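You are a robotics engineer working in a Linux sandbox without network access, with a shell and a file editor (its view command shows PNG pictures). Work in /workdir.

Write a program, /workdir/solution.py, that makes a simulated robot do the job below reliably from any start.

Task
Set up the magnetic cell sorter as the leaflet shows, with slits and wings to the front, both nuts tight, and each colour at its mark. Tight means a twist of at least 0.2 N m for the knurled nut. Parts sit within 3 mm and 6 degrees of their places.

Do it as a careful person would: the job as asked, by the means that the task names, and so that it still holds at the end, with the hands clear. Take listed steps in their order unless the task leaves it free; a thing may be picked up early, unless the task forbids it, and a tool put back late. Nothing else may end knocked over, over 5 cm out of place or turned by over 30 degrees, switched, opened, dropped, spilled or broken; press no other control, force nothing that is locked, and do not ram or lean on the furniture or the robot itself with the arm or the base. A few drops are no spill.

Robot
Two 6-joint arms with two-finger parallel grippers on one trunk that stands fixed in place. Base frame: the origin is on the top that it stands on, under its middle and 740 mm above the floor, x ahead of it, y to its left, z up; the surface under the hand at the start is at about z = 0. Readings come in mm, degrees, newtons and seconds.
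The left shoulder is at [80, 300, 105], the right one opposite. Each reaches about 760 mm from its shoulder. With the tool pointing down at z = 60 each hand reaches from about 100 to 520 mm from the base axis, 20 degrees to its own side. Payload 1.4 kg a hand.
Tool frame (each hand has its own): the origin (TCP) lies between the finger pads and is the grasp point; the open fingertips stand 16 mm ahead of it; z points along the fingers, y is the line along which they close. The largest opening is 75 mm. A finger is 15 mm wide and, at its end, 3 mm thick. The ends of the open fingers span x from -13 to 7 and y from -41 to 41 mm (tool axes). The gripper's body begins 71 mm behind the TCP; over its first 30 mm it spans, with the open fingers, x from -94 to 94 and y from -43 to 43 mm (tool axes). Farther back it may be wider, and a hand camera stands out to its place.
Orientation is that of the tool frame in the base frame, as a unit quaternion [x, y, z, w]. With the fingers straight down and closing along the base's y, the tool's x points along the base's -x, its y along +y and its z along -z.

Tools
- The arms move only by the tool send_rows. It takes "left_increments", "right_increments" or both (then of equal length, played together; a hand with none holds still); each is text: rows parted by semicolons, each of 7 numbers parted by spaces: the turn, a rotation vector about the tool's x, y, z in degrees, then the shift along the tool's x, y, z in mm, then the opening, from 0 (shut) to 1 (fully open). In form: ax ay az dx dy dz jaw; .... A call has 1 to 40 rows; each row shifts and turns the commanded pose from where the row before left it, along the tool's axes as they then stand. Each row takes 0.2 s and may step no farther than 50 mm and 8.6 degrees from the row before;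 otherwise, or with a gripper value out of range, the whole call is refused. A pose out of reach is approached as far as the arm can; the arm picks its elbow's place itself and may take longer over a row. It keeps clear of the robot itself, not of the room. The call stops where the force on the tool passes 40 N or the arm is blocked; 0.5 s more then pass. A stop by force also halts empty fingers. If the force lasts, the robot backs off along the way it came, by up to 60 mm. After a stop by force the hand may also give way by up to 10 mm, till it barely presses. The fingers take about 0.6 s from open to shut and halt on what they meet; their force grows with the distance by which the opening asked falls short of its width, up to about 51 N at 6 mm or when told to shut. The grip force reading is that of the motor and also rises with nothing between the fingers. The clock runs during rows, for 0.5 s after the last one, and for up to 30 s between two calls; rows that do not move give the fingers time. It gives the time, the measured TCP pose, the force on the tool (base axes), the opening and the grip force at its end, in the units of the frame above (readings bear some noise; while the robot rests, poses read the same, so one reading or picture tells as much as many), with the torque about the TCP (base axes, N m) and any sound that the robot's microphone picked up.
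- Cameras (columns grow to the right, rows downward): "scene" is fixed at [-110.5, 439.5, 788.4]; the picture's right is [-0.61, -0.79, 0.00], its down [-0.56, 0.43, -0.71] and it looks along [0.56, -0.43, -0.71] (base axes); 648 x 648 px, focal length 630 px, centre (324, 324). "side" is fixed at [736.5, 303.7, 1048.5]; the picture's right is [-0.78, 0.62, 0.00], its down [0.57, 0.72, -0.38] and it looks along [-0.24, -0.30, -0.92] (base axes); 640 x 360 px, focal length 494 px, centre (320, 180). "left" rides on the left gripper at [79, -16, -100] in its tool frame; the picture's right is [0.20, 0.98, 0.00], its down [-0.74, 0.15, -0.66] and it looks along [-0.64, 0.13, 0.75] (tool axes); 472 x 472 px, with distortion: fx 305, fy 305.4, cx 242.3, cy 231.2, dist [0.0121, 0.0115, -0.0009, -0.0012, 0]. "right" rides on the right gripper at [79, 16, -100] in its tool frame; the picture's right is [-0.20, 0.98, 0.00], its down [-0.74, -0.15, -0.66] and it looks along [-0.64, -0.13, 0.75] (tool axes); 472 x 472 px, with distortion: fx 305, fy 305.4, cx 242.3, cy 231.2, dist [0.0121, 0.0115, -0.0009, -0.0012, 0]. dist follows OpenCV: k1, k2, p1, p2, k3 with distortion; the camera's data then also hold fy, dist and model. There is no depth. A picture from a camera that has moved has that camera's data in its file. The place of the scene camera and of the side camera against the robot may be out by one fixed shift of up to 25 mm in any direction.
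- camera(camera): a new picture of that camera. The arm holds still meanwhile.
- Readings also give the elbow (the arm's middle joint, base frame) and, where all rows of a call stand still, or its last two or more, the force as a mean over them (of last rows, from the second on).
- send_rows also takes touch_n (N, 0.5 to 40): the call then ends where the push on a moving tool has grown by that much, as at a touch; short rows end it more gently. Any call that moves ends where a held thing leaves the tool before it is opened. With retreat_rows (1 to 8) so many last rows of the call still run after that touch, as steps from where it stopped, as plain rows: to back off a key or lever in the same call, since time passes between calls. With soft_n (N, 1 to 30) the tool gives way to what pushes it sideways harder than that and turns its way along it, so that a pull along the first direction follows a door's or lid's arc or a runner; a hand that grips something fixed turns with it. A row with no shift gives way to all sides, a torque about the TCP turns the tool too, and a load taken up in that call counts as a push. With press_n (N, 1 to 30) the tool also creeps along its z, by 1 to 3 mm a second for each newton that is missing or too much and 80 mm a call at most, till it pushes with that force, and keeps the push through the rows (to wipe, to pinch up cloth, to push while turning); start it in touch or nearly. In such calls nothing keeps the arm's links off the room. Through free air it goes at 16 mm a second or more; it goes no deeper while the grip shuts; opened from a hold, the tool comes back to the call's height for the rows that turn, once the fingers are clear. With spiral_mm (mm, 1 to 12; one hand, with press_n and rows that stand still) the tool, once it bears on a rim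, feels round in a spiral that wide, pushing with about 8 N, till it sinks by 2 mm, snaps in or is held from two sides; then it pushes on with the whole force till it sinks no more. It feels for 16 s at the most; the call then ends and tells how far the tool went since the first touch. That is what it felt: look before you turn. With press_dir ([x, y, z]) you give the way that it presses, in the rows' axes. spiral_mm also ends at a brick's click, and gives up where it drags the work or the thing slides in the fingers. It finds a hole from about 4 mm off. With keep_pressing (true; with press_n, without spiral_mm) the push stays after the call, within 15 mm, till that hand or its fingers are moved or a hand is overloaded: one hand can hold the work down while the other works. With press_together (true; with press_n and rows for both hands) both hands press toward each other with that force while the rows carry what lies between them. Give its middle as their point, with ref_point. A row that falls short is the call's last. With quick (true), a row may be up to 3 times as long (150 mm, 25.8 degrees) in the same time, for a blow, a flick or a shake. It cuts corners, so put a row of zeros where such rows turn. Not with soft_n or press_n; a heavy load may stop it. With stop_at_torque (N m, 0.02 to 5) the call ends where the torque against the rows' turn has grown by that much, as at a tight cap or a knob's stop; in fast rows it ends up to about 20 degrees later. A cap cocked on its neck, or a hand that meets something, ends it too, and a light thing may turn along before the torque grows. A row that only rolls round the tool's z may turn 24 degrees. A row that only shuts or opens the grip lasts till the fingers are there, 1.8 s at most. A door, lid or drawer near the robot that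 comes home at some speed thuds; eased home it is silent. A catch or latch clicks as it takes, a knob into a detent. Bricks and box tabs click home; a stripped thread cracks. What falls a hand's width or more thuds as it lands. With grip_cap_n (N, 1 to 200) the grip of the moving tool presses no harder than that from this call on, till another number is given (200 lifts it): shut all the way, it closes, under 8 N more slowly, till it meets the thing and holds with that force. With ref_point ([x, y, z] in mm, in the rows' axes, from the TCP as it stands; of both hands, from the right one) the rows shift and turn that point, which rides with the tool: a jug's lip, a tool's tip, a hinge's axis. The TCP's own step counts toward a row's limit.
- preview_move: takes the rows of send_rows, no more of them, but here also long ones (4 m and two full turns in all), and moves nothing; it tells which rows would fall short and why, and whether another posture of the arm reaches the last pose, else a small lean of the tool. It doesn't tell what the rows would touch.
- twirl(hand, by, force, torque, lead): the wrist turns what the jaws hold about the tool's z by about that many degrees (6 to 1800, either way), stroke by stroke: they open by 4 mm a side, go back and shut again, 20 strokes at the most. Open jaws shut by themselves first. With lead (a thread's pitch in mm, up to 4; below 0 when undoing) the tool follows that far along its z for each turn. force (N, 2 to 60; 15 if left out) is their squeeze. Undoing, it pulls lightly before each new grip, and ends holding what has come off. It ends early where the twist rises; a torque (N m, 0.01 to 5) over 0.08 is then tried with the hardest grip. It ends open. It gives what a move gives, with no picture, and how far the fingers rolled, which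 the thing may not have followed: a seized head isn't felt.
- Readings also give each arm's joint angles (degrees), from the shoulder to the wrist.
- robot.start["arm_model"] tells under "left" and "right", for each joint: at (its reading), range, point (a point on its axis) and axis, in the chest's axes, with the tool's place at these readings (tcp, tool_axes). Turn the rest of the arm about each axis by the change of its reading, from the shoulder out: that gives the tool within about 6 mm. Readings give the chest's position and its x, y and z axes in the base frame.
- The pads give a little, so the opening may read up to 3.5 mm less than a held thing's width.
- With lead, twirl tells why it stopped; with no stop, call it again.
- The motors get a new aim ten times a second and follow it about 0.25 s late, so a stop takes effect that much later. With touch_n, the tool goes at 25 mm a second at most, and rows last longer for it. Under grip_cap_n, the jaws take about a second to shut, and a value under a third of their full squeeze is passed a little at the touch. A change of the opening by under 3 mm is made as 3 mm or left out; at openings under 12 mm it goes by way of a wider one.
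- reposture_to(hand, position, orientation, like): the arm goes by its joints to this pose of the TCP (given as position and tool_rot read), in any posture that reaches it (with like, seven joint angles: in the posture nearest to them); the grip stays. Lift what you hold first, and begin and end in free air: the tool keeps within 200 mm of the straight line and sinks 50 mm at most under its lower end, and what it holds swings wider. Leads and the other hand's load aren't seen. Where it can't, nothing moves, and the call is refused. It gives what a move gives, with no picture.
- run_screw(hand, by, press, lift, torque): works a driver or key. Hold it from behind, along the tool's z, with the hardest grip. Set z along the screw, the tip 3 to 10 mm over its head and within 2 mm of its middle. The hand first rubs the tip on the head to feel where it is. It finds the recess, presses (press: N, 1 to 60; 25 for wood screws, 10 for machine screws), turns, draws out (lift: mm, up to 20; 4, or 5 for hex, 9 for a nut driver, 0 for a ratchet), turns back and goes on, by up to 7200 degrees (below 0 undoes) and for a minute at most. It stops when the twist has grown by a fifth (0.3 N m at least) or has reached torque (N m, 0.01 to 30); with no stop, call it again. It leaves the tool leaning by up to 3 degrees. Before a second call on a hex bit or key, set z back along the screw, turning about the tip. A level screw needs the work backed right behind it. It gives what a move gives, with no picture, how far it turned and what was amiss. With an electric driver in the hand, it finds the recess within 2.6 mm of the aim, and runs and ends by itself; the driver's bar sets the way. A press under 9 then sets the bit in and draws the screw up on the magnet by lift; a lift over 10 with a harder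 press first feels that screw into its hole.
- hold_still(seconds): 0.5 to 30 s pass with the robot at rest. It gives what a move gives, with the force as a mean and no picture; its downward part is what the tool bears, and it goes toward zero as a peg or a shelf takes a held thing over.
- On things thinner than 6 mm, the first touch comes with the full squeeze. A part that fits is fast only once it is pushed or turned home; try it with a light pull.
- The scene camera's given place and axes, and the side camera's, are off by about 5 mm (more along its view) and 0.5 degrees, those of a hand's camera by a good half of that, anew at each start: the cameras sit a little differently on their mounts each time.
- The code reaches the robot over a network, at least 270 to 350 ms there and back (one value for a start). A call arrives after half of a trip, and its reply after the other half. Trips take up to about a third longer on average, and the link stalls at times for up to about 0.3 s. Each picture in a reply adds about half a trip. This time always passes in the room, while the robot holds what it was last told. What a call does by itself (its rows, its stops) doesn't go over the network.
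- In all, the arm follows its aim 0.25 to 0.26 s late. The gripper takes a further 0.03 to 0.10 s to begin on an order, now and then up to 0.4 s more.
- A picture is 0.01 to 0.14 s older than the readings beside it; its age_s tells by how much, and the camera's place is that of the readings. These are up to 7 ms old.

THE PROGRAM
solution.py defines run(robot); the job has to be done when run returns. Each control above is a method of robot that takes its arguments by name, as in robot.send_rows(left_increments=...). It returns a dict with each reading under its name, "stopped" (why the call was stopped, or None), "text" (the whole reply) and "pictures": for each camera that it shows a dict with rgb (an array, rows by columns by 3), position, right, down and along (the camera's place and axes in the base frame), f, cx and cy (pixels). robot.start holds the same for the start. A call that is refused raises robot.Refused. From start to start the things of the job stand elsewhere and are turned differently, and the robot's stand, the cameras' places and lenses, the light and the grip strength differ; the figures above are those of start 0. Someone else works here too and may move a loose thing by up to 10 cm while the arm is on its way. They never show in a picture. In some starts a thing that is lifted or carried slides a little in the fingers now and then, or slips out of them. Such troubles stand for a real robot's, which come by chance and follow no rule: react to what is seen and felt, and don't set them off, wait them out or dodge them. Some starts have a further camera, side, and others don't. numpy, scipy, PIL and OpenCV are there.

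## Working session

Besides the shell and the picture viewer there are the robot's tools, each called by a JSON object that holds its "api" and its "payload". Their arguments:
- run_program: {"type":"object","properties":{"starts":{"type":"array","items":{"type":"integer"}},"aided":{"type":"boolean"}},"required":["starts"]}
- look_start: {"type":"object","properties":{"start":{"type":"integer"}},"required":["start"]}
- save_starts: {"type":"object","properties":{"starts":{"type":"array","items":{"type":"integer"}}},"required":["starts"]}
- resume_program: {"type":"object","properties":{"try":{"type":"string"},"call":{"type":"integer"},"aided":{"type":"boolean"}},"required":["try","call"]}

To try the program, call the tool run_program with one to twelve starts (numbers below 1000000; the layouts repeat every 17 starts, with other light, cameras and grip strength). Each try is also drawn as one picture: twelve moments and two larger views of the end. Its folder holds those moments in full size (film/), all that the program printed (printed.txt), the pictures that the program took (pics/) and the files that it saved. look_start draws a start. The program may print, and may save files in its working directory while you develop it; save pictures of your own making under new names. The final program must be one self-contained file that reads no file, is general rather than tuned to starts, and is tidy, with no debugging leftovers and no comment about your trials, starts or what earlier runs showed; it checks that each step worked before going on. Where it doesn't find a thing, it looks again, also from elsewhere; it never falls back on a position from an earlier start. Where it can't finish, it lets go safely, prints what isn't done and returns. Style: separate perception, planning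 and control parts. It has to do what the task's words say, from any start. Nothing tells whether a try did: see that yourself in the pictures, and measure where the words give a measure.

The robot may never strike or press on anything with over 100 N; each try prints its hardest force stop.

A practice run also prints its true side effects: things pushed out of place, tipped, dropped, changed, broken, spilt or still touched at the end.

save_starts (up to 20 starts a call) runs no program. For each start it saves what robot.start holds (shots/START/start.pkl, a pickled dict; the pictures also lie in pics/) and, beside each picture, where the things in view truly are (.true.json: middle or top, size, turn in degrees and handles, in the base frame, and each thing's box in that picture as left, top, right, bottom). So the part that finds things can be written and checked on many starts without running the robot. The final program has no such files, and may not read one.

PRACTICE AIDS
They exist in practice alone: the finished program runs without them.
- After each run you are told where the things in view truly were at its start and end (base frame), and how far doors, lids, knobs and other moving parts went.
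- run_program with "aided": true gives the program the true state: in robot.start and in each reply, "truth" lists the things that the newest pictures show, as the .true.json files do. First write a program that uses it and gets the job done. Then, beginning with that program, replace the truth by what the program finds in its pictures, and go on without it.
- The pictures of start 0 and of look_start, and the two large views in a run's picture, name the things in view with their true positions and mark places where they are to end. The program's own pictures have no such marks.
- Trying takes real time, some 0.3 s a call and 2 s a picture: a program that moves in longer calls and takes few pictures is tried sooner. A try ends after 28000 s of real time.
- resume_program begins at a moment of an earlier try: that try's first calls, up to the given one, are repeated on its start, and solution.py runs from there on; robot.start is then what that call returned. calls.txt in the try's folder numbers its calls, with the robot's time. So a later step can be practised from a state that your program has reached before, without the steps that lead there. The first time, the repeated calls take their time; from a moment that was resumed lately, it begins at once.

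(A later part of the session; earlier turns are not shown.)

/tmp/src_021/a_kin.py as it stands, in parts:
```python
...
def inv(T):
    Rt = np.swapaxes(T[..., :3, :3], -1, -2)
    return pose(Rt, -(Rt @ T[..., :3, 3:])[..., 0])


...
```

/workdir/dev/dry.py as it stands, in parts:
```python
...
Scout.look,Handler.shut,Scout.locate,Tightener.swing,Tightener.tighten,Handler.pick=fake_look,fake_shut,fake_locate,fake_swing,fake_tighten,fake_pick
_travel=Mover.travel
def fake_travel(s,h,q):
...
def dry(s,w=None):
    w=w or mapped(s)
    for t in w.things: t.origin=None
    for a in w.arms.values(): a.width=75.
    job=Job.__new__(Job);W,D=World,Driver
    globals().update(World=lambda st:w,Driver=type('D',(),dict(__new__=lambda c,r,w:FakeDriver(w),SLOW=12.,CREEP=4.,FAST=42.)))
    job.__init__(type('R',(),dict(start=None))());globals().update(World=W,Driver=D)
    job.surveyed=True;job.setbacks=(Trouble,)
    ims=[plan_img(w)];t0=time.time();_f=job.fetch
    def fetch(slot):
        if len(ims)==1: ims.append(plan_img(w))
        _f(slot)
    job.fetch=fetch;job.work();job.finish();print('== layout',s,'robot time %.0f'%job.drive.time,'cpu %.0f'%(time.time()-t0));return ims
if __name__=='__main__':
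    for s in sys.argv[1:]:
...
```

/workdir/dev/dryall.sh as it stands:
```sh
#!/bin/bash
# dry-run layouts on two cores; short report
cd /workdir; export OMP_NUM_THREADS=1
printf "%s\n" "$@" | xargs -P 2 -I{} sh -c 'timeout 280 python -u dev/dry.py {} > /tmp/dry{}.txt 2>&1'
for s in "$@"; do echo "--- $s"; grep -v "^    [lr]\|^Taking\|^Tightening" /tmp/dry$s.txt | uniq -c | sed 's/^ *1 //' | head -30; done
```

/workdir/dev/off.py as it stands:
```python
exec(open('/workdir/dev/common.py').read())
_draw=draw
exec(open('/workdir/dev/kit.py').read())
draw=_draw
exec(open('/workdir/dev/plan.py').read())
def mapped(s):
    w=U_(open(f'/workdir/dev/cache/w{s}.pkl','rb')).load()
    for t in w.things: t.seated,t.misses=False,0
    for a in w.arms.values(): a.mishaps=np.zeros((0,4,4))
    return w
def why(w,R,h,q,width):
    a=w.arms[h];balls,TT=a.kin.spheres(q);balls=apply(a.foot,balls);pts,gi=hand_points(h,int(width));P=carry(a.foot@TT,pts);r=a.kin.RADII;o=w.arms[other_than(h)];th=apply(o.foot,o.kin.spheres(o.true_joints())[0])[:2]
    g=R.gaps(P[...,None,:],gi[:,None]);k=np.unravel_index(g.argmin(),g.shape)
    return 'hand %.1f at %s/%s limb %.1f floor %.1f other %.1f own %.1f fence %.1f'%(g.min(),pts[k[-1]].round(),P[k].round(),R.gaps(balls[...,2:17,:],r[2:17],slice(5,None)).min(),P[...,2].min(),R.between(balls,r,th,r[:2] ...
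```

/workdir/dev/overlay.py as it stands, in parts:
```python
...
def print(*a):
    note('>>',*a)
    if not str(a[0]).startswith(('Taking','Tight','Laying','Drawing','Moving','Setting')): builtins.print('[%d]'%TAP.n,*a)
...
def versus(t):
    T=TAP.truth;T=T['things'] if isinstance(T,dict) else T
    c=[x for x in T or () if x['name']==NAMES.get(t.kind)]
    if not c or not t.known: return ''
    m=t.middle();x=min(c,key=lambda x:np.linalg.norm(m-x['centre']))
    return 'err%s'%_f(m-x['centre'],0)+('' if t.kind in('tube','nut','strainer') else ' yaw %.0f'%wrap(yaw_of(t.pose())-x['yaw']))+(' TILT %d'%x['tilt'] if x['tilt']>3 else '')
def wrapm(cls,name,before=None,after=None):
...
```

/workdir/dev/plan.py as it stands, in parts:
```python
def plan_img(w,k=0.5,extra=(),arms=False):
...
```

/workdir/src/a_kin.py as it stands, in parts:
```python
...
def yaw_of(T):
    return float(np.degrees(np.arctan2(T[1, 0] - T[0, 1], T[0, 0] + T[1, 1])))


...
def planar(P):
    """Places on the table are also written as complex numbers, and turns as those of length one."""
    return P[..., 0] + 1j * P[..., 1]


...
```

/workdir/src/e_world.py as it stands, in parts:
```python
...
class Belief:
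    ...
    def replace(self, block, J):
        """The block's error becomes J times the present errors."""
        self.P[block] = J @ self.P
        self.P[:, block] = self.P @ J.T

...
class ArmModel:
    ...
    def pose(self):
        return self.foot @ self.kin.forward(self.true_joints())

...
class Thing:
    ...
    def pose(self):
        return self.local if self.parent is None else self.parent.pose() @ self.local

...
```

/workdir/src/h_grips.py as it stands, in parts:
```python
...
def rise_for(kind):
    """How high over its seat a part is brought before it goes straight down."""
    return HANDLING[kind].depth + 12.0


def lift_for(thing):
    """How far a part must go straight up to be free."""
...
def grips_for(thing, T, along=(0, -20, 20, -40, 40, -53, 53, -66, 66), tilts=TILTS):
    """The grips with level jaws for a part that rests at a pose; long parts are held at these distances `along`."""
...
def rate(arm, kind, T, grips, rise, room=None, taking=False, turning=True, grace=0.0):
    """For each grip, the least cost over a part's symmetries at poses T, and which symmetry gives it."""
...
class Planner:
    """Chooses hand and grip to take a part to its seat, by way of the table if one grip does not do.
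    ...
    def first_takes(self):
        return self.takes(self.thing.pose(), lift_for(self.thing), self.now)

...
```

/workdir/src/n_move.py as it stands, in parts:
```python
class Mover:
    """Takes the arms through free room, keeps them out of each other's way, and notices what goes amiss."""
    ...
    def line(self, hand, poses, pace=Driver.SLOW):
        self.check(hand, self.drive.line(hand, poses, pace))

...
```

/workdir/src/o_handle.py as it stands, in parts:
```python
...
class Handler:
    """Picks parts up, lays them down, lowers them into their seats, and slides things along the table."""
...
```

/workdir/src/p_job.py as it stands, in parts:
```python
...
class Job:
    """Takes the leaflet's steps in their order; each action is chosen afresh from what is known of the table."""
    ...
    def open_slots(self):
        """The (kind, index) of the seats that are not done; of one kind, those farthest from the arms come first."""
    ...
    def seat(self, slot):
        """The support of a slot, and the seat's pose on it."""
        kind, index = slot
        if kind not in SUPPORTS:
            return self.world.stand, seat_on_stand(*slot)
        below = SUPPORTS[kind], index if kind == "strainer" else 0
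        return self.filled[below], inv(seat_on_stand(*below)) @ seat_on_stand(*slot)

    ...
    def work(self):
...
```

```bash
cd /workdir && sed -i "s/dict(start=None)/dict(start=None,Refused=FakeRobot.Refused)/" dev/dry.py; time dev/dryall.sh 0 1 2 3 4 5
```

```text
--- 0
Drawing the rack nearer.
Moving the stand.
Laying the bar down for another grip.
   stroke right 136.0 tilt 47
Drawing the nut nearer.
Laying the nut down for another grip.
   stroke left 136.0 tilt 40
Laying the yellow strainer down for another grip.
Traceback (most recent call last):
  File "/workdir/dev/dry.py", line 58, in <module>
    ims=dry(int(s));cv2.imwrite(f'/tmp/dry{s}.png',np.hstack(ims))
  File "/workdir/dev/dry.py", line 55, in dry
    job.fetch=fetch;job.work();job.finish();print('== layout',s,'robot time %.0f'%job.drive.time,'cpu %.0f'%(time.time()-t0));return ims
                    ~~~~~~~~^^
  File "/workdir/src/p_job.py", line 257, in work
    if not self.step():
           ~~~~~~~~~^^
  File "/workdir/src/p_job.py", line 236, in step
    self.deliver(holding[0], world.held_by(holding[0]), slot)
    ~~~~~~~~~~~~^^^^^^^^^^^^^^^^^^^^^^^^^^^^^^^^^^^^^^^^^^^^^
  File "/workdir/src/p_job.py", line 153, in deliver
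    view = self.handler.insert(hand, thing, support, seat, symmetries(thing.kind)[turn[0]], HANDLING[thing.kind].depth)
  File "/workdir/src/o_handle.py", line 160, in insert
    for place in self.aims(hand, thing, support, seat @ turn, depth + 12.0):
                 ~~~~~~~~~^^^^^^^^^^^^^^^^^^^^^^^^^^^^^^^^^^^^^^^^^^^^^^^^^
  File "/workdir/src/o_handle.py", line 154, in aims
    self.second_opinion(hand, thing, view)
    ~~~~~~~~~~~~~~~~~~~^^^^^^^^^^^^^^^^^^^
  File "/workdir/src/o_handle.py", line 96, in second_opinion
    self.remeasure(hand, thing, sides + [view])
--- 1
Drawing the bar nearer.
Drawing the nut nearer.
Moving the stand.
Laying the rack down for another grip.
Laying the bar down for another grip.
   stroke left 96.0 tilt 47
   stroke right 136.0 tilt 40
Laying the column down for another grip.
Traceback (most recent call last):
  File "/workdir/dev/dry.py", line 58, in <module>
    ims=dry(int(s));cv2.imwrite(f'/tmp/dry{s}.png',np.hstack(ims))
  File "/workdir/dev/dry.py", line 55, in dry
    job.fetch=fetch;job.work();job.finish();print('== layout',s,'robot time %.0f'%job.drive.time,'cpu %.0f'%(time.time()-t0));return ims
                    ~~~~~~~~^^
  File "/workdir/src/p_job.py", line 257, in work
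    if not self.step():
           ~~~~~~~~~^^
  File "/workdir/src/p_job.py", line 236, in step
    self.deliver(holding[0], world.held_by(holding[0]), slot)
    ~~~~~~~~~~~~^^^^^^^^^^^^^^^^^^^^^^^^^^^^^^^^^^^^^^^^^^^^^
  File "/workdir/src/p_job.py", line 153, in deliver
    view = self.handler.insert(hand, thing, support, seat, symmetries(thing.kind)[turn[0]], HANDLING[thing.kind].depth)
  File "/workdir/src/o_handle.py", line 160, in insert
    for place in self.aims(hand, thing, support, seat @ turn, depth + 12.0):
                 ~~~~~~~~~^^^^^^^^^^^^^^^^^^^^^^^^^^^^^^^^^^^^^^^^^^^^^^^^^
  File "/workdir/src/o_handle.py", line 154, in aims
    self.second_opinion(hand, thing, view)
    ~~~~~~~~~~~~~~~~~~~^^^^^^^^^^^^^^^^^^^
  File "/workdir/src/o_handle.py", line 96, in second_opinion
    self.remeasure(hand, thing, sides + [view])
--- 2
Drawing the bar nearer.
Setting the rack aside.
      2 Moving the stand.
Laying the bar down for another grip.
Laying the nut down for another grip.
   stroke left 96.0 tilt 47
   stroke right 128.0 tilt 44
Traceback (most recent call last):
  File "/workdir/dev/dry.py", line 58, in <module>
    ims=dry(int(s));cv2.imwrite(f'/tmp/dry{s}.png',np.hstack(ims))
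  File "/workdir/dev/dry.py", line 55, in dry
    job.fetch=fetch;job.work();job.finish();print('== layout',s,'robot time %.0f'%job.drive.time,'cpu %.0f'%(time.time()-t0));return ims
                    ~~~~~~~~^^
  File "/workdir/src/p_job.py", line 257, in work
    if not self.step():
           ~~~~~~~~~^^
  File "/workdir/src/p_job.py", line 236, in step
    self.deliver(holding[0], world.held_by(holding[0]), slot)
    ~~~~~~~~~~~~^^^^^^^^^^^^^^^^^^^^^^^^^^^^^^^^^^^^^^^^^^^^^
  File "/workdir/src/p_job.py", line 153, in deliver
    view = self.handler.insert(hand, thing, support, seat, symmetries(thing.kind)[turn[0]], HANDLING[thing.kind].depth)
  File "/workdir/src/o_handle.py", line 160, in insert
    for place in self.aims(hand, thing, support, seat @ turn, depth + 12.0):
                 ~~~~~~~~~^^^^^^^^^^^^^^^^^^^^^^^^^^^^^^^^^^^^^^^^^^^^^^^^^
  File "/workdir/src/o_handle.py", line 154, in aims
    self.second_opinion(hand, thing, view)
    ~~~~~~~~~~~~~~~~~~~^^^^^^^^^^^^^^^^^^^
  File "/workdir/src/o_handle.py", line 96, in second_opinion
    self.remeasure(hand, thing, sides + [view])
    ~~~~~~~~~~~~~~^^^^^^^^^^^^^^^^^^^^^^^^^^^^^
--- 3
Drawing the bar nearer.
Drawing the nut nearer.
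Setting the orange strainer aside.
      2 Moving the stand.
Laying the rack down for another grip.
Laying the bar down for another grip.
   stroke right 128.0 tilt 40
   stroke right 136.0 tilt 35
Traceback (most recent call last):
  File "/workdir/dev/dry.py", line 58, in <module>
    ims=dry(int(s));cv2.imwrite(f'/tmp/dry{s}.png',np.hstack(ims))
  File "/workdir/dev/dry.py", line 55, in dry
    job.fetch=fetch;job.work();job.finish();print('== layout',s,'robot time %.0f'%job.drive.time,'cpu %.0f'%(time.time()-t0));return ims
                    ~~~~~~~~^^
  File "/workdir/src/p_job.py", line 257, in work
    if not self.step():
           ~~~~~~~~~^^
  File "/workdir/src/p_job.py", line 236, in step
    self.deliver(holding[0], world.held_by(holding[0]), slot)
    ~~~~~~~~~~~~^^^^^^^^^^^^^^^^^^^^^^^^^^^^^^^^^^^^^^^^^^^^^
  File "/workdir/src/p_job.py", line 153, in deliver
    view = self.handler.insert(hand, thing, support, seat, symmetries(thing.kind)[turn[0]], HANDLING[thing.kind].depth)
  File "/workdir/src/o_handle.py", line 160, in insert
    for place in self.aims(hand, thing, support, seat @ turn, depth + 12.0):
                 ~~~~~~~~~^^^^^^^^^^^^^^^^^^^^^^^^^^^^^^^^^^^^^^^^^^^^^^^^^
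  File "/workdir/src/o_handle.py", line 154, in aims
    self.second_opinion(hand, thing, view)
    ~~~~~~~~~~~~~~~~~~~^^^^^^^^^^^^^^^^^^^
  File "/workdir/src/o_handle.py", line 96, in second_opinion
    self.remeasure(hand, thing, sides + [view])
--- 4
Drawing the bar nearer.
   !! room -3.5
   !! room -1.6
      2 Moving the stand.
   stroke right 100.0 tilt 40
Drawing the nut nearer.
   stroke right 124.0 tilt 25
Traceback (most recent call last):
  File "/workdir/dev/dry.py", line 58, in <module>
    ims=dry(int(s));cv2.imwrite(f'/tmp/dry{s}.png',np.hstack(ims))
  File "/workdir/dev/dry.py", line 55, in dry
    job.fetch=fetch;job.work();job.finish();print('== layout',s,'robot time %.0f'%job.drive.time,'cpu %.0f'%(time.time()-t0));return ims
                    ~~~~~~~~^^
  File "/workdir/src/p_job.py", line 257, in work
    if not self.step():
           ~~~~~~~~~^^
  File "/workdir/src/p_job.py", line 236, in step
    self.deliver(holding[0], world.held_by(holding[0]), slot)
    ~~~~~~~~~~~~^^^^^^^^^^^^^^^^^^^^^^^^^^^^^^^^^^^^^^^^^^^^^
  File "/workdir/src/p_job.py", line 153, in deliver
    view = self.handler.insert(hand, thing, support, seat, symmetries(thing.kind)[turn[0]], HANDLING[thing.kind].depth)
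  File "/workdir/src/o_handle.py", line 160, in insert
    for place in self.aims(hand, thing, support, seat @ turn, depth + 12.0):
                 ~~~~~~~~~^^^^^^^^^^^^^^^^^^^^^^^^^^^^^^^^^^^^^^^^^^^^^^^^^
  File "/workdir/src/o_handle.py", line 154, in aims
    self.second_opinion(hand, thing, view)
    ~~~~~~~~~~~~~~~~~~~^^^^^^^^^^^^^^^^^^^
  File "/workdir/src/o_handle.py", line 96, in second_opinion
    self.remeasure(hand, thing, sides + [view])
    ~~~~~~~~~~~~~~^^^^^^^^^^^^^^^^^^^^^^^^^^^^^
--- 5
Drawing the bar nearer.
Drawing the nut nearer.
   !! room -0.1
      2 Moving the stand.
Laying the rack down for another grip.
      2 Laying the bar down for another grip.
   stroke left 120.0 tilt 47
Laying the nut down for another grip.
   stroke left 136.0 tilt 35
     10 Trouble: no column can be brought to its seat.
Giving up: no column can be brought to its seat.
Not done: column 1, column 2, column 3, column 4, strainer 1, strainer 2, strainer 3, strainer 4.
== layout 5 robot time 882 cpu 43
real	1m38.464s
user	2m39.091s
sys	0m5.809s
```

```bash
cd /workdir && python - <<'EOF'
s=open('dev/dry.py').read()
s=s.replace("_travel=Mover.travel","""_lower=Handler.lower
def fake_lower(s,h,t,p,d):
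    _lower(s,h,t,p,d);s.mover.line(h,[p@inv(t.local)]);return True
Handler.lower=fake_lower
_travel=Mover.travel""")
s=s.replace("job.fetch=fetch;job.work();","job.fetch=fetch;globals()['JOB']=job;job.work();")
open('dev/dry.py','w').write(s)
EOF
cat src/h_grips.py; cat /tmp/dry5.txt | head -50
```

```text
# ------------------------------------------------------------ planning: grips

class Handling(NamedTuple):
    """How a kind of part is held and fitted."""
    width: float        # between the fingers
    force: float        # squeeze, N
    mass: float         # kg
    heights: tuple      # of the grip points on its upright axis
    depth: float        # how far it goes down once it has met its seat's mouth
    across: float       # how well it must be aimed, in mm and degrees
    turn: float
    push: float = 1.0   # how far below its seat it is aimed, to feel that it is borne


HANDLING = {
    "rack": Handling(38.0, 200.0, 0.05, (24.0, 31.0), FRAME_TOP - BASE_TOP, 0.8, 0.7),
    "bar": Handling(36.0, 200.0, 0.28, (16.0,), POST_TOP - POST_SHOULDER, 0.6, 0.45),
    "nut": Handling(26.0, 200.0, 0.05, (10.0,), POST_TOP - NUT_START, 0.6, 1.0),
    "tube": Handling(12.0, 20.0, 0.0, (58.0,), RACK_TOP - TUBE_SEAT, 0.6, 1.0),
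    "column": Handling(16.0, 20.0, 0.0, (68.0,), COLUMN_NECK, 0.8, 1.2),
    "strainer": Handling(22.0, 14.0, 0.0, (19.0,), STRAINER_NECK, 0.7, 1.2, 7.0),
}
SPARE = 15.0        # how much wider than a part the fingers open to take it
FINGER_END = np.array([(5.8, 0, 15.3), (-7.5, 0, 15.3)])
HAND_ENDS = np.array([(86, 0, -108, 26), (-87, 0, -62, 8), (-45, 0, -62, 8)], float)
TILTS = np.array([-42, -36, -28, -20, -10, 0, 8, 15, 20, 25, 30, 35, 40, 44, 47.0])


def seat_on_stand(kind, index=0):
    """Where a part belongs, in the stand's frame."""
    x, top = slot_x(index), POST_SHOULDER + BAR_TOP
    return pose(p={"rack": (0, SEAT_Y, BASE_TOP), "tube": (x, SEAT_Y, BASE_TOP + TUBE_SEAT),
                   "bar": (0, POST_Y - BAR_HOLE_Y, POST_SHOULDER), "nut": ((2 * index - 1) * POST_X, POST_Y, NUT_START),
                   "column": (x, SEAT_Y, top - COLUMN_NECK),
                   "strainer": (x, SEAT_Y, top - COLUMN_NECK + COLUMN_TOP - STRAINER_NECK)}[kind])


def rise_for(kind):
    """How high over its seat a part is brought before it goes straight down."""
    return HANDLING[kind].depth + 12.0


def lift_for(thing):
    """How far a part must go straight up to be free."""
    holder = thing.parent
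    if holder is None:
        return 30.0
    mouth = apply(holder.pose(), holder.shape.corners)[:, 2].max()
    return float(np.clip(mouth - thing.pose()[2, 3] + 10.0, 30.0, HANDLING[thing.kind].depth + 25.0))


def symmetries(kind):
    """Turns of a part about its upright axis that leave it as it is."""
    return pose(axis_rot(2, np.arange(0, 360, {"rack": 180, "bar": 360, "column": 360}.get(kind, 15))))


def backed(T, distance):
    """Tool poses drawn back from a grip, upward and along the fingers."""
    return shifted(T, distance * unit(UP - T[..., :3, 2]))


class Grips(NamedTuple):
    """Ways to hold a part: tool poses in its frame, each with a cost."""
    poses: np.ndarray
    cost: np.ndarray

    def cheapest(self, extra, count):
        cost = self.cost + extra
        keep = np.argsort(cost)[:min(count, np.isfinite(cost).sum())]
        return Grips(self.poses[keep], cost[keep]), keep


def grips_for(thing, T, along=(0, -20, 20, -40, 40, -53, 53, -66, 66), tilts=TILTS):
    """The grips with level jaws for a part that rests at a pose; long parts are held at these distances `along`."""
    handling = HANDLING[thing.kind]
    axis = T[:3, 2] if thing.small else T[:3, 0]
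    points = [(x, 0, h) for x in ((0,) if thing.small else along) for h in handling.heights]
    if abs(axis[2]) > 0.7:
        headings = yaw_of(T) + (np.arange(0, 360, COLUMN_FACET) if thing.kind == "column" else np.zeros(1))
    else:
        headings = np.degrees(np.arctan2(axis[1], axis[0])) + np.array([0.0, 180.0])
    point, heading, tilt = (a.ravel() for a in np.meshgrid(np.arange(len(points)), headings, tilts))
    local, R = np.array(points, float)[point], tool_rot(heading, tilt)
    tools = pose(R, apply(T, local) - 5.0 * R[:, :, 2])
    lowest = carry(tools, FINGER_END)[..., 2].min(1)
    tools = shifted(tools, -R[:, :, 2] * (np.maximum(T[2, 3] * (axis[2] > 0.7) + 2.5 - lowest, 0) / -R[:, 2, 2])[:, None])
    cost = ((tilt - 15.0) / 40.0) ** 2 + (local[:, 0] / 25.0) ** 2 * (2 * handling.mass + 0.05)
    tools = inv(T) @ tools
    clear = (thing.shape.distance(carry(tools, HAND_ENDS[:, :3])) > HAND_ENDS[:, 3]).all(1)
    return Grips(tools[clear], (cost + 0.05 * np.abs(local[:, 2] - handling.heights[0]))[clear])


def rate(arm, kind, T, grips, rise, room=None, taking=False, turning=True, grace=0.0):
    """For each grip, the least cost over a part's symmetries at poses T, and which symmetry gives it."""
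    handling = HANDLING[kind]
    turned = symmetries(kind)[:None if turning else 1] @ grips.poses[:, None]
    upward = np.einsum("...i,gsij->...gsj", T[..., 2, :3], turned[..., :3, 1:3])
    level = np.nonzero((np.abs(upward[..., 0]) < 0.2) & (upward[..., 1] < 0.0))
    tools = T[level[:-2]] @ turned[level[-2:]]
    between = [] if room is None else [backed(tools, Planner.HOVER) if taking else shifted(tools, (0, 0, rise / 2))]
    q, slack = arm.kin.inverse(inv(arm.foot) @ np.stack([tools, *between, shifted(tools, (0, 0, rise))]))
    slack = slack.min(0) - 20.0 * np.abs(tools[:, 2, 1]) - 14.0 * handling.mass + grace
    fit = slack > 3.5
    cost = (np.where(fit, 4.0 / np.maximum(slack - 2.0, 1e-3), np.inf) + ((q[0, :, 4] - 90) / 60) ** 2 + (q[0, :, 5] / 130) ** 2
            + (np.maximum(48.0 - q[0, :, 2], 0.0) / 12.0) ** 2 + arm.shyness(tools))
    if room is not None and fit.any():
        opening = handling.width + (SPARE if taking else 9.0)
        gap = room.clearance(arm.hand, q[:, fit], opening, floor=6.0, alone=True).min(0) + grace
        cost[fit] += np.where(gap > 1.9, 8.0 / np.maximum(gap, 1.0), np.inf)
    costs = np.full(upward.shape[:-1], np.inf)
    costs[level] = cost
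    if kind == "nut" and T[..., 2, 3].min() > POST_SHOULDER:
        costs = maximum_filter1d(costs, 3, mode="wrap")     # on its post, a nut must be free to turn some way
    return costs.min(-1), costs.argmin(-1)


class Move(NamedTuple):
    """One pick and put: the hand, the tool's pose in the part's frame, and where the part goes, on which support."""
    cost: float
    hand: str
    grip: np.ndarray
    goal: np.ndarray
    final: bool
    support: Thing = None


class Planner:
    """Chooses hand and grip to take a part to its seat, by way of the table if one grip does not do.

    `reserved` are (shape, pose) pairs where nothing may be laid down; `later` is the room when the seat is due.
    """

    HOVER, LIFT, DETOUR = 55.0, 30.0, 1.0

    def __init__(self, world, thing, without=(), reserved=(), later=None):
        self.world, self.thing, self.kind = world, thing, thing.kind
        self.now = Room(world, [thing, *without])
        self.table = Room(world, [thing, *without], reserved) if reserved else self.now
        self.later, self.turns = later or self.table, symmetries(thing.kind)

    def takes(self, T, lift, room):
        """For each hand the grips that can take the part from T, and the symmetries that go with them."""
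        grips, found = grips_for(self.thing, T), {}
        for hand, arm in self.world.arms.items():
            cost, turn = rate(arm, self.kind, T, grips, lift, room, True)
            some, keep = grips.cheapest(cost, len(cost))
            if len(keep):
                found[hand] = some, self.turns[turn[keep]]
        return found

    @cached_property
    def first_takes(self):
        return self.takes(self.thing.pose(), lift_for(self.thing), self.now)

    def direct(self, takes, goal, final):
        moves = []
        for hand, (grips, turns) in takes.items():
            rise, room = (rise_for(self.kind), self.later) if final else (self.LIFT, self.table)
            put, turn = rate(self.world.arms[hand], self.kind, goal, grips, rise, room)
            cost = grips.cost + (2.0 if final else 1.0) * put
            k = cost.argmin()
            moves.append(Move(cost[k], hand, turns[k] @ grips.poses[k], goal @ self.turns[turn[k]] @ inv(turns[k]), final))
        return min((m for m in moves if np.isfinite(m.cost)), key=lambda m: m.cost, default=None)

    def postures(self):
        """How the part can rest on the table, each with the turns that make a difference."""
        found, T = [], self.thing.pose()
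        if self.kind not in ("tube", "column"):
            found.append((np.eye(4), np.arange(0, {"bar": 360, "rack": 180}.get(self.kind, 1), 20)))
        if self.thing.small and T[2, 2] < 0.7:
            lying = shifted(T, -self.thing.middle() * (1, 1, 0)) if abs(T[2, 2]) < 0.3 else self.thing.shape.tipped(90.0)
            found.append((lying, np.arange(0, 360, 30)))
        return found

    def free_places(self, posture, yaws):
        """Poses of the part on the bare table, well clear of everything else, each with a cost for crowding."""
        spots = np.mgrid[80:620:30, -620:620:30, 0:1].reshape(3, -1).T
        reach = np.min([np.abs(planar(spots) - arm.root()) for arm in self.world.arms.values()], 0)
        spots = spots[(self.world.inland(spots) > 0) & (reach < 600.0)]
        places = (pose(axis_rot(2, yaws)[:, None], spots) @ posture).reshape(-1, 4, 4)
        points = carry(places, self.thing.shape.skin(20.0)) * (1, 1, 0)
        free = np.flatnonzero((self.world.inland(points).min(1) > 0) & (self.table.gaps(points) > 13.0))
        free = np.random.default_rng(0).permutation(free)[:450]
        return places[free], 40.0 / self.table.gaps(points[free], levels=slice(None))

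    def detour(self, goal):
        """The first move of the cheapest way to the seat over places on the table; its cost is for the whole way.

        The room round a place is only checked once a way leads over it.
        """
        postures = self.postures()
        if not postures:
            return None
        places, crowded = (np.concatenate(some) for some in zip(*(self.free_places(*p) for p in postures)))
        grips = Grips(*(np.concatenate(some) for some in zip(*(grips_for(self.thing, T) for T, _ in postures))))

        def costs(T, rise, room=None, taking=False):
            return np.concatenate([rate(arm, self.kind, T, grips, rise, room, taking)[0] + grips.cost / 2
                                   for arm in self.world.arms.values()], -1)

        end = 2.0 * costs(goal, rise_for(self.kind), self.later)
        if not len(places) or not np.isfinite(end).any():
            return None
        first = np.min([(rate(self.world.arms[hand], self.kind, places, Grips(some.poses[:60], None), self.LIFT)[0]
                         + some.cost[:60]).min(-1) for hand, (some, _) in self.first_takes.items()], 0)
        take = np.concatenate([costs(some, self.LIFT) for some in np.array_split(places, len(places) // 100 + 1)]) + 1.5
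        put, checked, moves = take.copy(), set(), {}
        for _ in range(45):
            to_go, onward = end, np.full(len(end), -1)
            for _ in range(3):
                value = (take + to_go).min(1) + crowded + self.DETOUR
                via = put + value[:, None]
                onward = np.where(via.min(0) < to_go, via.argmin(0), onward)
                to_go = np.minimum(to_go, via.min(0))
            way = [(first + 1.5 * ~np.isin(np.arange(len(places)), list(moves)) + value).argmin()]
            if not np.isfinite(first[way[0]] + value[way[0]]):
                return None
            while len(way) < 4 and onward[(take[way[-1]] + to_go).argmin()] >= 0:
                way.append(onward[(take[way[-1]] + to_go).argmin()])
            if way[0] not in moves:
                moves[way[0]] = self.direct(self.first_takes, places[way[0]], False)
                first[way[0]] = moves[way[0]].cost if moves[way[0]] else np.inf
            elif checked.issuperset(way):
                return moves[way[0]]._replace(cost=first[way[0]] + value[way[0]])
            for k in set(way) - checked if moves[way[0]] else ():
                take[k], put[k] = costs(places[k], self.LIFT, self.later, True), costs(places[k], self.LIFT, self.table)
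                checked.add(k)
        return None

    def by_holder(self, goal):
        """A move to a free slot of the part's holder from which it can go to its seat; its cost is for both."""
        holder, moves = self.world.column_holder if self.kind == "column" else self.world.tube_holder, []
        taken = [t.local[0, 3] for t in self.world.known() if t.parent is holder]
        for slot in [holder_slot(self.kind, i) for i in range(4 if holder.known else 0)]:
            if all(abs(x - slot[0, 3]) > 10.0 for x in taken):
                first = self.direct(self.first_takes, holder.pose() @ slot, True)
                second = first and self.direct(self.takes(first.goal, rise_for(self.kind), self.now), goal, True)
                if second:
                    moves.append(Move(first.cost / 2 + second.cost + self.DETOUR, first.hand, first.grip, slot, False, holder))
        return min(moves, key=lambda m: m.cost, default=None)

    def best(self, goal):
        """The next move toward the seat, or None."""
        move = self.direct(self.first_takes, goal, True)
        if self.first_takes and (move is None or move.cost > 13.0):
            first = (self.kind in HOLDER_FLOOR and self.by_holder(goal)) or self.detour(goal)
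            if first is not None and (move is None or first.cost < move.cost):
                return first
        return move
Drawing the bar nearer.
Drawing the nut nearer.
   !! room -0.1
Moving the stand.
Moving the stand.
Laying the rack down for another grip.
    right [ 451. -121.] tilt 15
Taking the rack.
    left [ 200. -170.] tilt 8
Taking the green tube.
    left [258.  76.] tilt 35
Taking the orange tube.
    left [345.  92.] tilt 35
Taking the blue tube.
    left [215.  68.] tilt 25
Taking the yellow tube.
    left [301.  84.] tilt 8
Laying the bar down for another grip.
    left [693. 138.] tilt 44
Laying the bar down for another grip.
    right [ 290. -260.] tilt 0
Taking the bar.
    left [ 260. -260.] tilt 40
Taking the nut.
    left [609. -34.] tilt 44
Tightening the nut.
   stroke left 120.0 tilt 47
Laying the nut down for another grip.
    right [670. -87.] tilt 47
Taking the nut.
    left [ 410. -140.] tilt 30
Tightening the nut.
   stroke left 136.0 tilt 35
Trouble: no column can be brought to its seat.
Trouble: no column can be brought to its seat.
Trouble: no column can be brought to its seat.
Trouble: no column can be brought to its seat.
Trouble: no column can be brought to its seat.
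Trouble: no column can be brought to its seat.
Trouble: no column can be brought to its seat.
Trouble: no column can be brought to its seat.
Trouble: no column can be brought to its seat.
Trouble: no column can be brought to its seat.
Giving up: no column can be brought to its seat.
Not done: column 1, column 2, column 3, column 4, strainer 1, strainer 2, strainer 3, strainer 4.
== layout 5 robot time 882 cpu 43
```

```bash
cd /workdir && cat src/j_stand.py
```

```text
# ------------------------------------------- planning: a good place for the stand

ORDER = ("rack", "tube", "bar", "nut", "column", "strainer")
SEATS = {"rack": 1, "tube": 4, "bar": 1, "nut": 2, "column": 4, "strainer": 4}
POSTS = np.array([-POST_X, POST_X]) + 1j * POST_Y


def built(world, T, kind):
    """(shape, pose) of the stand at T and of all that sits on it before a kind of part is due."""
    shapes = {thing.kind: thing.shape for thing in world.things}
    return [(world.stand.shape, T)] + [(shapes[earlier], T @ seat_on_stand(earlier, i))
                                       for earlier in ORDER[:ORDER.index(kind)] for i in range(SEATS[earlier])]


def turned_about(place, grip, headings):
    """Tool poses that hold an upright part at a place with a grip, for each heading of the fingers."""
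    return pose(axis_rot(2, headings + 90.0 - np.angle(planar(grip[:3, 1]), deg=True)), place) @ grip


def longest_stroke(arm, place, grip, room=None, heights=(-7.0, 18.0)):
    """The headings at which the longest clockwise stroke on a nut begins and ends."""
    headings = np.angle(planar(place) - arm.root(), deg=True) + np.arange(112.0, -113.0, -4.0)
    tools = turned_about(place, grip, headings)
    q, slack = arm.kin.inverse(inv(arm.foot) @ np.stack([shifted(tools, (0, 0, z)) for z in heights]))
    ok = slack.min(0) > 6.0
    if room is not None and ok.any():
        ok[ok] = room.clearance(arm.hand, q[0, ok], 38.0, alone=True) > 2.0
    ends = np.flatnonzero(np.diff(np.concatenate([[0], ok, [0]]))).reshape(-1, 2)
    first, last = max(ends, key=lambda run: run[1] - run[0], default=(0, 1))
    return headings[first], headings[last - 1]


class Fitness:
    """How hard it is to fit all parts, for any pose of the stand. It is tabled by each seat's distance and turn."""

    RADII, TURNS, WORST = np.arange(180.0, 700.0, 20.0), np.arange(0.0, 361.0, 12.0), 80.0
    SAMPLES = {"rack": ((0,), 1.0), "tube": ((0, 3), 1.0), "bar": ((0,), 2.0), "nut": ((0, 1), 1.0),
               "column": ((0, 3), 1.0), "strainer": ((0, 3), 1.0)}

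    def __init__(self, world):
        self.world, self.tables = world, {}
        room = Room(world, [world.stand, world.rack, world.bar, *world.columns, *world.strainers])
        for hand, arm in world.arms.items():
            for kind in ORDER:
                thing = next(t for t in world.things if t.kind == kind)
                grips = self.between_posts(hand) if kind == "rack" else grips_for(thing, np.eye(4), (0, -40, 40), TILTS[TILTS >= 0])
                turns = self.TURNS if kind in ("rack", "bar", "column") else np.zeros(1)
                seats = shifted(lying_at(arm.root() + self.RADII[:, None], np.exp(1j * np.radians(turns))),
                                seat_on_stand(kind)[2, 3] * UP)
                if kind == "column":
                    taking = np.array([rate(arm, kind, c.pose(), grips, lift_for(c), room, True)[0]
                                       for c in world.columns if c.known] or [0.0])
                    grips = grips.cheapest(np.minimum(taking, taking.min(0) + 4.0).mean(0), 160)[0]
                if kind == "nut":
                    arcs = [max(np.subtract(*longest_stroke(arm, T[0, :3, 3], grip)) for grip in grips.poses) for T in seats]
                    cost = 400.0 / (np.array(arcs)[:, None] + 1.0)
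                else:
                    cost = (rate(arm, kind, seats, grips, rise_for(kind), turning=thing.small)[0] + grips.cost).min(-1, initial=np.inf)
                cost = np.broadcast_to(np.minimum(cost, self.WORST), (len(self.RADII), len(self.TURNS)))
                self.tables[hand, kind] = 0.7 * cost + 0.3 * maximum_filter(cost, 3, mode=("nearest", "wrap"))

    def between_posts(self, hand):
        """The grips on the rack with which the hand fits between the stand's posts."""
        grips, (points, girth) = grips_for(self.world.rack, np.eye(4)), hand_points(hand, 47)
        tools = np.stack([shifted(seat_on_stand("rack") @ grips.poses, (0, 0, z)) for z in (0, rise_for("rack"))])
        gap = (self.world.stand.shape.distance(carry(tools, points)) - girth).min((0, 2))
        return grips.cheapest(np.where(gap > 4.0, 8.0 / np.maximum(gap, 4.0), np.inf), 90)[0]

    def __call__(self, place, turn):
        total = 0.0
        for kind, (indices, weight) in self.SAMPLES.items():
            for index in indices:
                seat, costs = place + turn * planar(seat_on_stand(kind, index)[:3, 3]), []
                for hand, arm in self.world.arms.items():
                    out = seat - arm.root()
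                    at = [(np.abs(out) - self.RADII[0]) / 20.0, np.angle(turn / out, deg=True) % 360.0 / 12.0]
                    costs.append(map_coordinates(self.tables[hand, kind], at, order=1, cval=self.WORST))
                total = total + weight * np.min(costs, 0)
        return total


class Tow(NamedTuple):
    """A pull on one post of the stand: the tool's poses, and the stand's poses that they bring along."""
    hand: str
    post: complex
    tools: np.ndarray
    track: np.ndarray


class Shift(NamedTuple):
    """The pulls that bring the stand to a pose, and the loose parts that must be moved first."""
    score: float
    tows: list
    goal: np.ndarray
    in_the_way: list


class StandPlanner:
    """Searches for up to three straight pulls on the stand's posts that bring it where the job can be done."""

    STEP, STEPS, GYRATION, MARGIN, RUIN = 20.0, 11, 90.0, 16.0, 120.0
    WAYS = np.exp(2j * np.pi * np.arange(16) / 16)
    RIM = np.concatenate([np.linspace(a, b, n, endpoint=False) for a, b, n in (
        (-117 - 57j, 117 - 57j, 9), (117 - 57j, 117 + 57j, 5), (117 + 57j, -117 + 57j, 9), (-117 + 57j, -117 - 57j, 5))])
    GRIPS = np.array([(62, 58), (72, 50), (85, 42), (98, 28)], float)
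    WALLS = {"rack": 18.0, "tube": 48.0, "bar": 93.0, "nut": 142.0, "column": 175.0, "strainer": 205.0}
    NODE = np.dtype([("place", complex), ("turn", complex), ("cost", float), ("touched", int), ("barred", int),
                     ("free", int), ("parent", int), ("post", complex), ("way", complex), ("steps", int)])

    def __init__(self, world, fitness):
        self.world, self.fitness, T = world, fitness, world.stand.pose()
        self.parts = [t for t in world.known() if t.kind in ORDER and not t.seated]
        self.loose = [t for t in self.parts if t.parent is None]
        self.room = Room(world, [world.stand, *self.loose])
        self.nodes = np.array([(planar(T[:3, 3]), planar(T[:3, 0]), 0, 0, 0, 0, -1, 0, 0, 0)], self.NODE)
        bare = Room(world, [world.stand, *self.parts])
        self.accesses = [self.access(part, bare) for part in self.parts]
        self.prices = np.array([self.RUIN if part not in self.loose else 6.0 if part.kind == "strainer" else 4.0 for part in self.parts])
        self.note_barred(self.nodes)
        self.chart()
        self.grow()

    def access(self, part, room):
        """Spheres that cover the arm, for each of a few ways to take a part; None if there is no way at all."""
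        ways, T = [], part.pose()
        grips = grips_for(part, T)
        for arm in self.world.arms.values():
            cost, turn = rate(arm, part.kind, T, grips, lift_for(part), room, True)
            chosen = []
            for k in np.argsort(cost + grips.cost)[:(cost + grips.cost < 14.0).sum()]:
                tool = T @ symmetries(part.kind)[turn[k]] @ grips.poses[k]
                if len(chosen) < 3 and all(np.linalg.norm(apply(tool, (0, 0, -150)) - apply(B, (0, 0, -150))) > 50 for B in chosen):
                    chosen.append(tool)
            ways += [(arm, np.stack([tool, shifted(tool, (0, 0, 20))])) for tool in chosen]
        pull = None if ways or part not in self.loose else Raker(self.world, part, room).best()
        ways += [(self.world.arms[pull.hand], pull.tools[[0, -1]])] if pull else []
        return np.array([apply(arm.foot, arm.kin.spheres(arm.kin.inverse(inv(arm.foot) @ tools)[0])[0])
                         for arm, tools in ways]) if ways else None

    def note_barred(self, nodes):
        """Note for each pose of the stand, as bits, the parts that it keeps the arms from and those free so far."""
        nodes["barred"] = 0
        for i, (part, balls) in enumerate(zip(self.parts, self.accesses)):
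            if balls is not None:
                low = balls[..., 2].min((0, 1)) < 255.0
                z, radii = balls[..., low, 2], Kinematics.RADII[low]
                flat = planar(balls[..., low, :])
                near = np.flatnonzero(np.abs(nodes["place"][:, None] - flat.ravel()).min(1) < 200.0)
                at = (flat - nodes["place"][near, None, None, None]) / nodes["turn"][near, None, None, None]
                x, y = np.abs(at.real), at.imag
                gaps = [np.maximum(np.hypot(dx.clip(0), dy.clip(0)), dz) for dx, dy, dz in (
                    (x - 117, np.abs(y) - 57, z - 14), (x - 105, np.abs(y) - 18, z - self.WALLS[part.kind]),
                    (np.abs(x - POST_X) - 6, np.abs(y - POST_Y) - 6, z - POST_TOP))]
                nodes["barred"][near] |= (np.min(gaps, 0) < radii + 6.0).any((2, 3)).all(1) << i
        nodes["free"] |= ~nodes["barred"]

    def price(self, bits, free):
        """What it costs to get these parts out of the way."""
        bits, free = (a[:, None] >> np.arange(len(self.parts)) & 1 for a in (bits, free))
        return (bits * np.where(free, self.prices, self.RUIN)).sum(1)

    def cells(self, nodes):
        return self.room.cell(spatial(nodes["place"][:, None] + nodes["turn"][:, None] * self.RIM))

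    def chart(self):
        """Maps of where the stand's rim may be, and of the loose parts that it would touch there."""
        def apart(taken):
            return cv2.distanceTransform((~taken).astype(np.uint8), cv2.DIST_L2, 3) * Room.CELL

        def too_near(distance):
            return distance < min(self.MARGIN, distance[self.cells(self.nodes)].min() - 2.5)

        grid = spatial(planar(np.moveaxis(np.indices(Room.CELLS), 0, -1) * Room.CELL + Room.CORNER))
        self.open = ~too_near(apart(self.room.height > 0)) & ~too_near(self.world.inland(grid) + self.MARGIN + 8.0)
        self.touches = np.zeros(Room.CELLS, int)
        for i, part in enumerate(self.parts):
            if part in self.loose:
                taken = np.zeros(Room.CELLS, bool)
                taken[self.room.cell(apply(part.pose(), part.shape.skin(5.0)))] = True
                self.touches |= too_near(apart(taken) - 4.0) << i

    def grow(self):
        roots, first = np.array([arm.root() for arm in self.world.arms.values()]), 0
        for _ in range(3):
            parent, post, way = (a.ravel() for a in np.meshgrid(np.arange(first, len(self.nodes)), POSTS, self.WAYS))
            front, first = self.nodes[parent], len(self.nodes)
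            front["parent"], front["post"], front["way"], front["steps"] = parent, post, way, 0
            front["cost"] += 2.0
            reach, found = np.ones((len(front), 2), bool), [self.nodes[:0]]
            for _ in range(self.STEPS + 1):
                distance = np.abs((front["place"] + front["turn"] * front["post"])[:, None] - roots)
                reach &= (distance > 270.0) & (distance < 690.0)
                cells = self.cells(front)
                front["touched"] |= np.bitwise_or.reduce(self.touches[cells], 1)
                alive = reach.any(1) & self.open[cells].all(1)
                front, reach = front[alive], reach[alive]
                found.append(front[front["steps"] > 1])
                front["place"], front["turn"] = towed(front["place"], front["turn"], front["post"], self.STEP * front["way"], self.GYRATION)
                front["steps"] += 1
                front["cost"] += 0.1
            found = np.concatenate(found)
            found["cost"] += self.price(found["touched"] & ~self.nodes["touched"][found["parent"]], found["free"])
            nodes = np.concatenate([self.nodes, found])
            cell = np.stack([nodes["place"].real / 25.0, nodes["place"].imag / 25.0, np.angle(nodes["turn"], deg=True) / 12.0])
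            stuck = self.price(np.full(len(nodes), -1), self.nodes["free"][nodes["parent"].clip(0)]) // self.RUIN
            rank = np.argsort(nodes["cost"])
            keep = rank[np.unique((np.array([1e6, 1e3, 1.0]) @ cell.round() + 1e9 * stuck)[rank], return_index=True)[1]]
            found = nodes[keep[keep >= first]]
            self.note_barred(found)
            self.nodes = np.concatenate([self.nodes, found])

    def tow(self, node):
        """How a hand can make the pull that leads to a node, or None."""
        start = self.nodes[node["parent"]]
        states = [(start["place"], start["turn"])]
        for _ in range(node["steps"]):
            states.append(towed(*states[-1], node["post"], self.STEP * node["way"], self.GYRATION))
        place, turn = np.array(states).T
        track, post, best = lying_at(place, turn), place + turn * node["post"], (np.inf, None)
        grip, swerve, share = (a.reshape(-1, 1) for a in np.meshgrid(np.arange(4), np.arange(-60, 61, 15), (1.0, 0.5, 0.0)))
        some = np.linspace(0, len(post) - 1, 4).round().astype(int)
        for hand, arm in self.world.arms.items():
            out, (z, tilt) = post - arm.root(), np.moveaxis(self.GRIPS[grip], -1, 0)
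            slip = np.angle(turn / turn[0] * out[0] / out, deg=True)
            tools = pose(tool_rot(np.angle(out, deg=True) + swerve + share * slip, tilt), spatial(post, z))
            checked = np.concatenate([tools[:, some], tools[:, [0, -1]] @ pose(p=(0, 0, -55.0))], 1)
            q, slack = arm.kin.inverse(inv(arm.foot) @ checked)
            fit = np.flatnonzero(slack.min(1) > 6.0)
            if len(fit):
                balls = carry(inv(track[[*some, 0, -1]]) @ arm.foot, arm.kin.spheres(q[fit])[0])
                own = np.delete(self.world.stand.shape.distance(balls) - arm.kin.RADII, (16, 17, 18, 19), -1).min((1, 2))
                gap = np.minimum(self.room.clearance(hand, q[fit], 40.0, alone=True).min(1), own)
                cost = (np.where(gap > 8.0, 30.0 / np.maximum(gap, 8.0), np.inf) + 15.0 / slack[fit].min(1) + z[fit, 0] / 40.0
                        + (swerve[fit, 0] / 60.0) ** 2 + (1.0 - share[fit, 0]) * np.abs(slip[-1]) / 40.0)
                best = min(best, (cost.min(), Tow(hand, node["post"], tools[fit[cost.argmin()]], track)), key=lambda r: r[0])
        return best[1]

    def workable(self, T):
        """Whether the hands have room at the outer seats of the stand at a pose."""
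        for kinds, stage in ((("rack", "tube", "bar"), "rack"), (("nut", "column", "strainer"), "nut")):
            room = Room(self.world, [self.world.stand, *self.loose], built(self.world, T, stage))
            for part in {part.kind: part for part in self.parts if part.kind in kinds}.values():
                grips = grips_for(part, np.eye(4), tilts=TILTS[5::2] if part.small else TILTS)
                for index in Fitness.SAMPLES[part.kind][0]:
                    if not any(rate(arm, part.kind, T @ seat_on_stand(part.kind, index), grips, rise_for(part.kind), room)[0].min() < 9.0
                               for arm in self.world.arms.values()):
                        return False
        return True

    def best(self):
        """The best shift of the stand; it may be none."""
        nodes = self.nodes
        score = (nodes["cost"] + self.fitness(nodes["place"], nodes["turn"])
                 + self.price(nodes["barred"] & ~nodes["touched"], nodes["free"]))
        tows, cramped = {}, []
        for k in np.argsort(score)[:400]:
            chain, node = [k], nodes[k]
            while nodes[chain[0]]["parent"] >= 0:
                chain.insert(0, nodes[chain[0]]["parent"])
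            if any(abs(node["place"] - other["place"]) + 100.0 * abs(node["turn"] - other["turn"]) < 45.0 for other in cramped):
                continue
            for index in chain[1:]:
                if index not in tows:
                    tows[index] = self.tow(nodes[index])
                if tows[index] is None:
                    break
            else:
                goal = lying_at(node["place"], node["turn"])
                if len(cramped) > 12 or self.workable(goal):
                    bits = (node["touched"] | node["barred"]) & nodes[0]["free"]
                    return Shift(score[k], [tows[i] for i in chain[1:]], goal,
                                 [part for i, part in enumerate(self.parts) if bits >> i & 1 and part in self.loose])
                cramped.append(node)
        return Shift(np.inf, [], self.world.stand.pose(), [])
```

```bash
cd /workdir && cat > /tmp/a1.py <<'EOF'
import sys
sys.argv=['x']
src=open('/workdir/dev/dry.py').read().replace("if __name__=='__main__':","if False:")
exec(src)
Job.MOST_TROUBLES=0
Job.finish=lambda s:None
ims=dry(5)
w=JOB.world
cv2.imwrite('/tmp/o.png',np.hstack(ims+[plan_img(w)]))
import pickle
slot=JOB.open_slots()[0];sup,seat=JOB.seat(slot);goal=sup.pose()@seat
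print(slot,goal[:3,3],yaw_of(goal))
for c in w.columns:
    p=Planner(w,c);print(c.pose()[:3,3].round(),'yaw %.0f'%yaw_of(c.pose()),{h:len(g.cost) for h,(g,_) in p.first_takes.items()})
    g=grips_for(c,np.eye(4))
    for h,a in w.arms.items():
        t=rate(a,'column',c.pose(),g,lift_for(c),p.now,True)[0];t0=rate(a,'column',c.pose(),g,lift_for(c))[0];u=rate(a,'column',goal,g,rise_for('column'),p.later)[0]
        hd=np.angle(planar(g.poses[:,:3,1]),deg=True).round()
        print('  ',h,'take',sorted(set(hd[np.isfinite(t)])),'take0',sorted(set(hd[np.isfinite(t0)])),'put',sorted(set(hd[np.isfinite(u)])))
EOF
OMP_NUM_THREADS=1 python /tmp/a1.py 2>&1 | tail -16 | sed 's/np.float64//g'
```

```text
   stroke left 136.0 tilt 35
Giving up: no column can be brought to its seat.
== layout 5 robot time 814 cpu 27
('column', 0) [499.86 120.08  97.09] 127.22973636816961
[255.  -3.   7.] yaw -180 {'left': 30, 'right': 32}
   left take [(-162.0), (-126.0), (-90.0), (-54.0), (90.0), (126.0), (162.0)] take0 [(-162.0), (-126.0), (-90.0), (-54.0), (90.0), (126.0), (162.0)] put [(-90.0), (-54.0), (-18.0)]
   right take [(-162.0), (-126.0), (-90.0), (-54.0), (-18.0), (18.0), (54.0)] take0 [(-162.0), (-126.0), (-90.0), (-54.0), (-18.0), (18.0), (54.0), (90.0)] put []
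[211.  -4.   7.] yaw -180 {'left': 16, 'right': 16}
   left take [(-162.0), (-126.0), (-90.0), (90.0), (126.0), (162.0)] take0 [(-162.0), (-126.0), (-90.0), (-54.0), (90.0), (126.0), (162.0)] put [(-90.0), (-54.0), (-18.0)]
   right take [(-126.0), (-90.0), (-54.0), (-18.0), (18.0), (54.0), (90.0)] take0 [(-126.0), (-90.0), (-54.0), (-18.0), (18.0), (54.0), (90.0)] put []
[167.  -4.   7.] yaw -180 {'left': 9, 'right': 11}
   left take [(-162.0), (-90.0), (90.0), (126.0), (162.0)] take0 [(-162.0), (-126.0), (-90.0), (-54.0), (90.0), (126.0), (162.0)] put [(-90.0), (-54.0), (-18.0)]
   right take [(-126.0), (-90.0), (-54.0), (-18.0), (18.0), (54.0), (90.0)] take0 [(-126.0), (-90.0), (-54.0), (-18.0), (18.0), (54.0), (90.0)] put []
[123.  -4.   7.] yaw -180 {'left': 11, 'right': 10}
   left take [(-162.0), (90.0), (162.0)] take0 [(-162.0), (-126.0), (-90.0), (-54.0), (54.0), (90.0), (126.0), (162.0)] put [(-90.0), (-54.0), (-18.0)]
   right take [(-18.0), (18.0), (90.0)] take0 [(-126.0), (-90.0), (-54.0), (-18.0), (18.0), (54.0), (90.0)] put []
```

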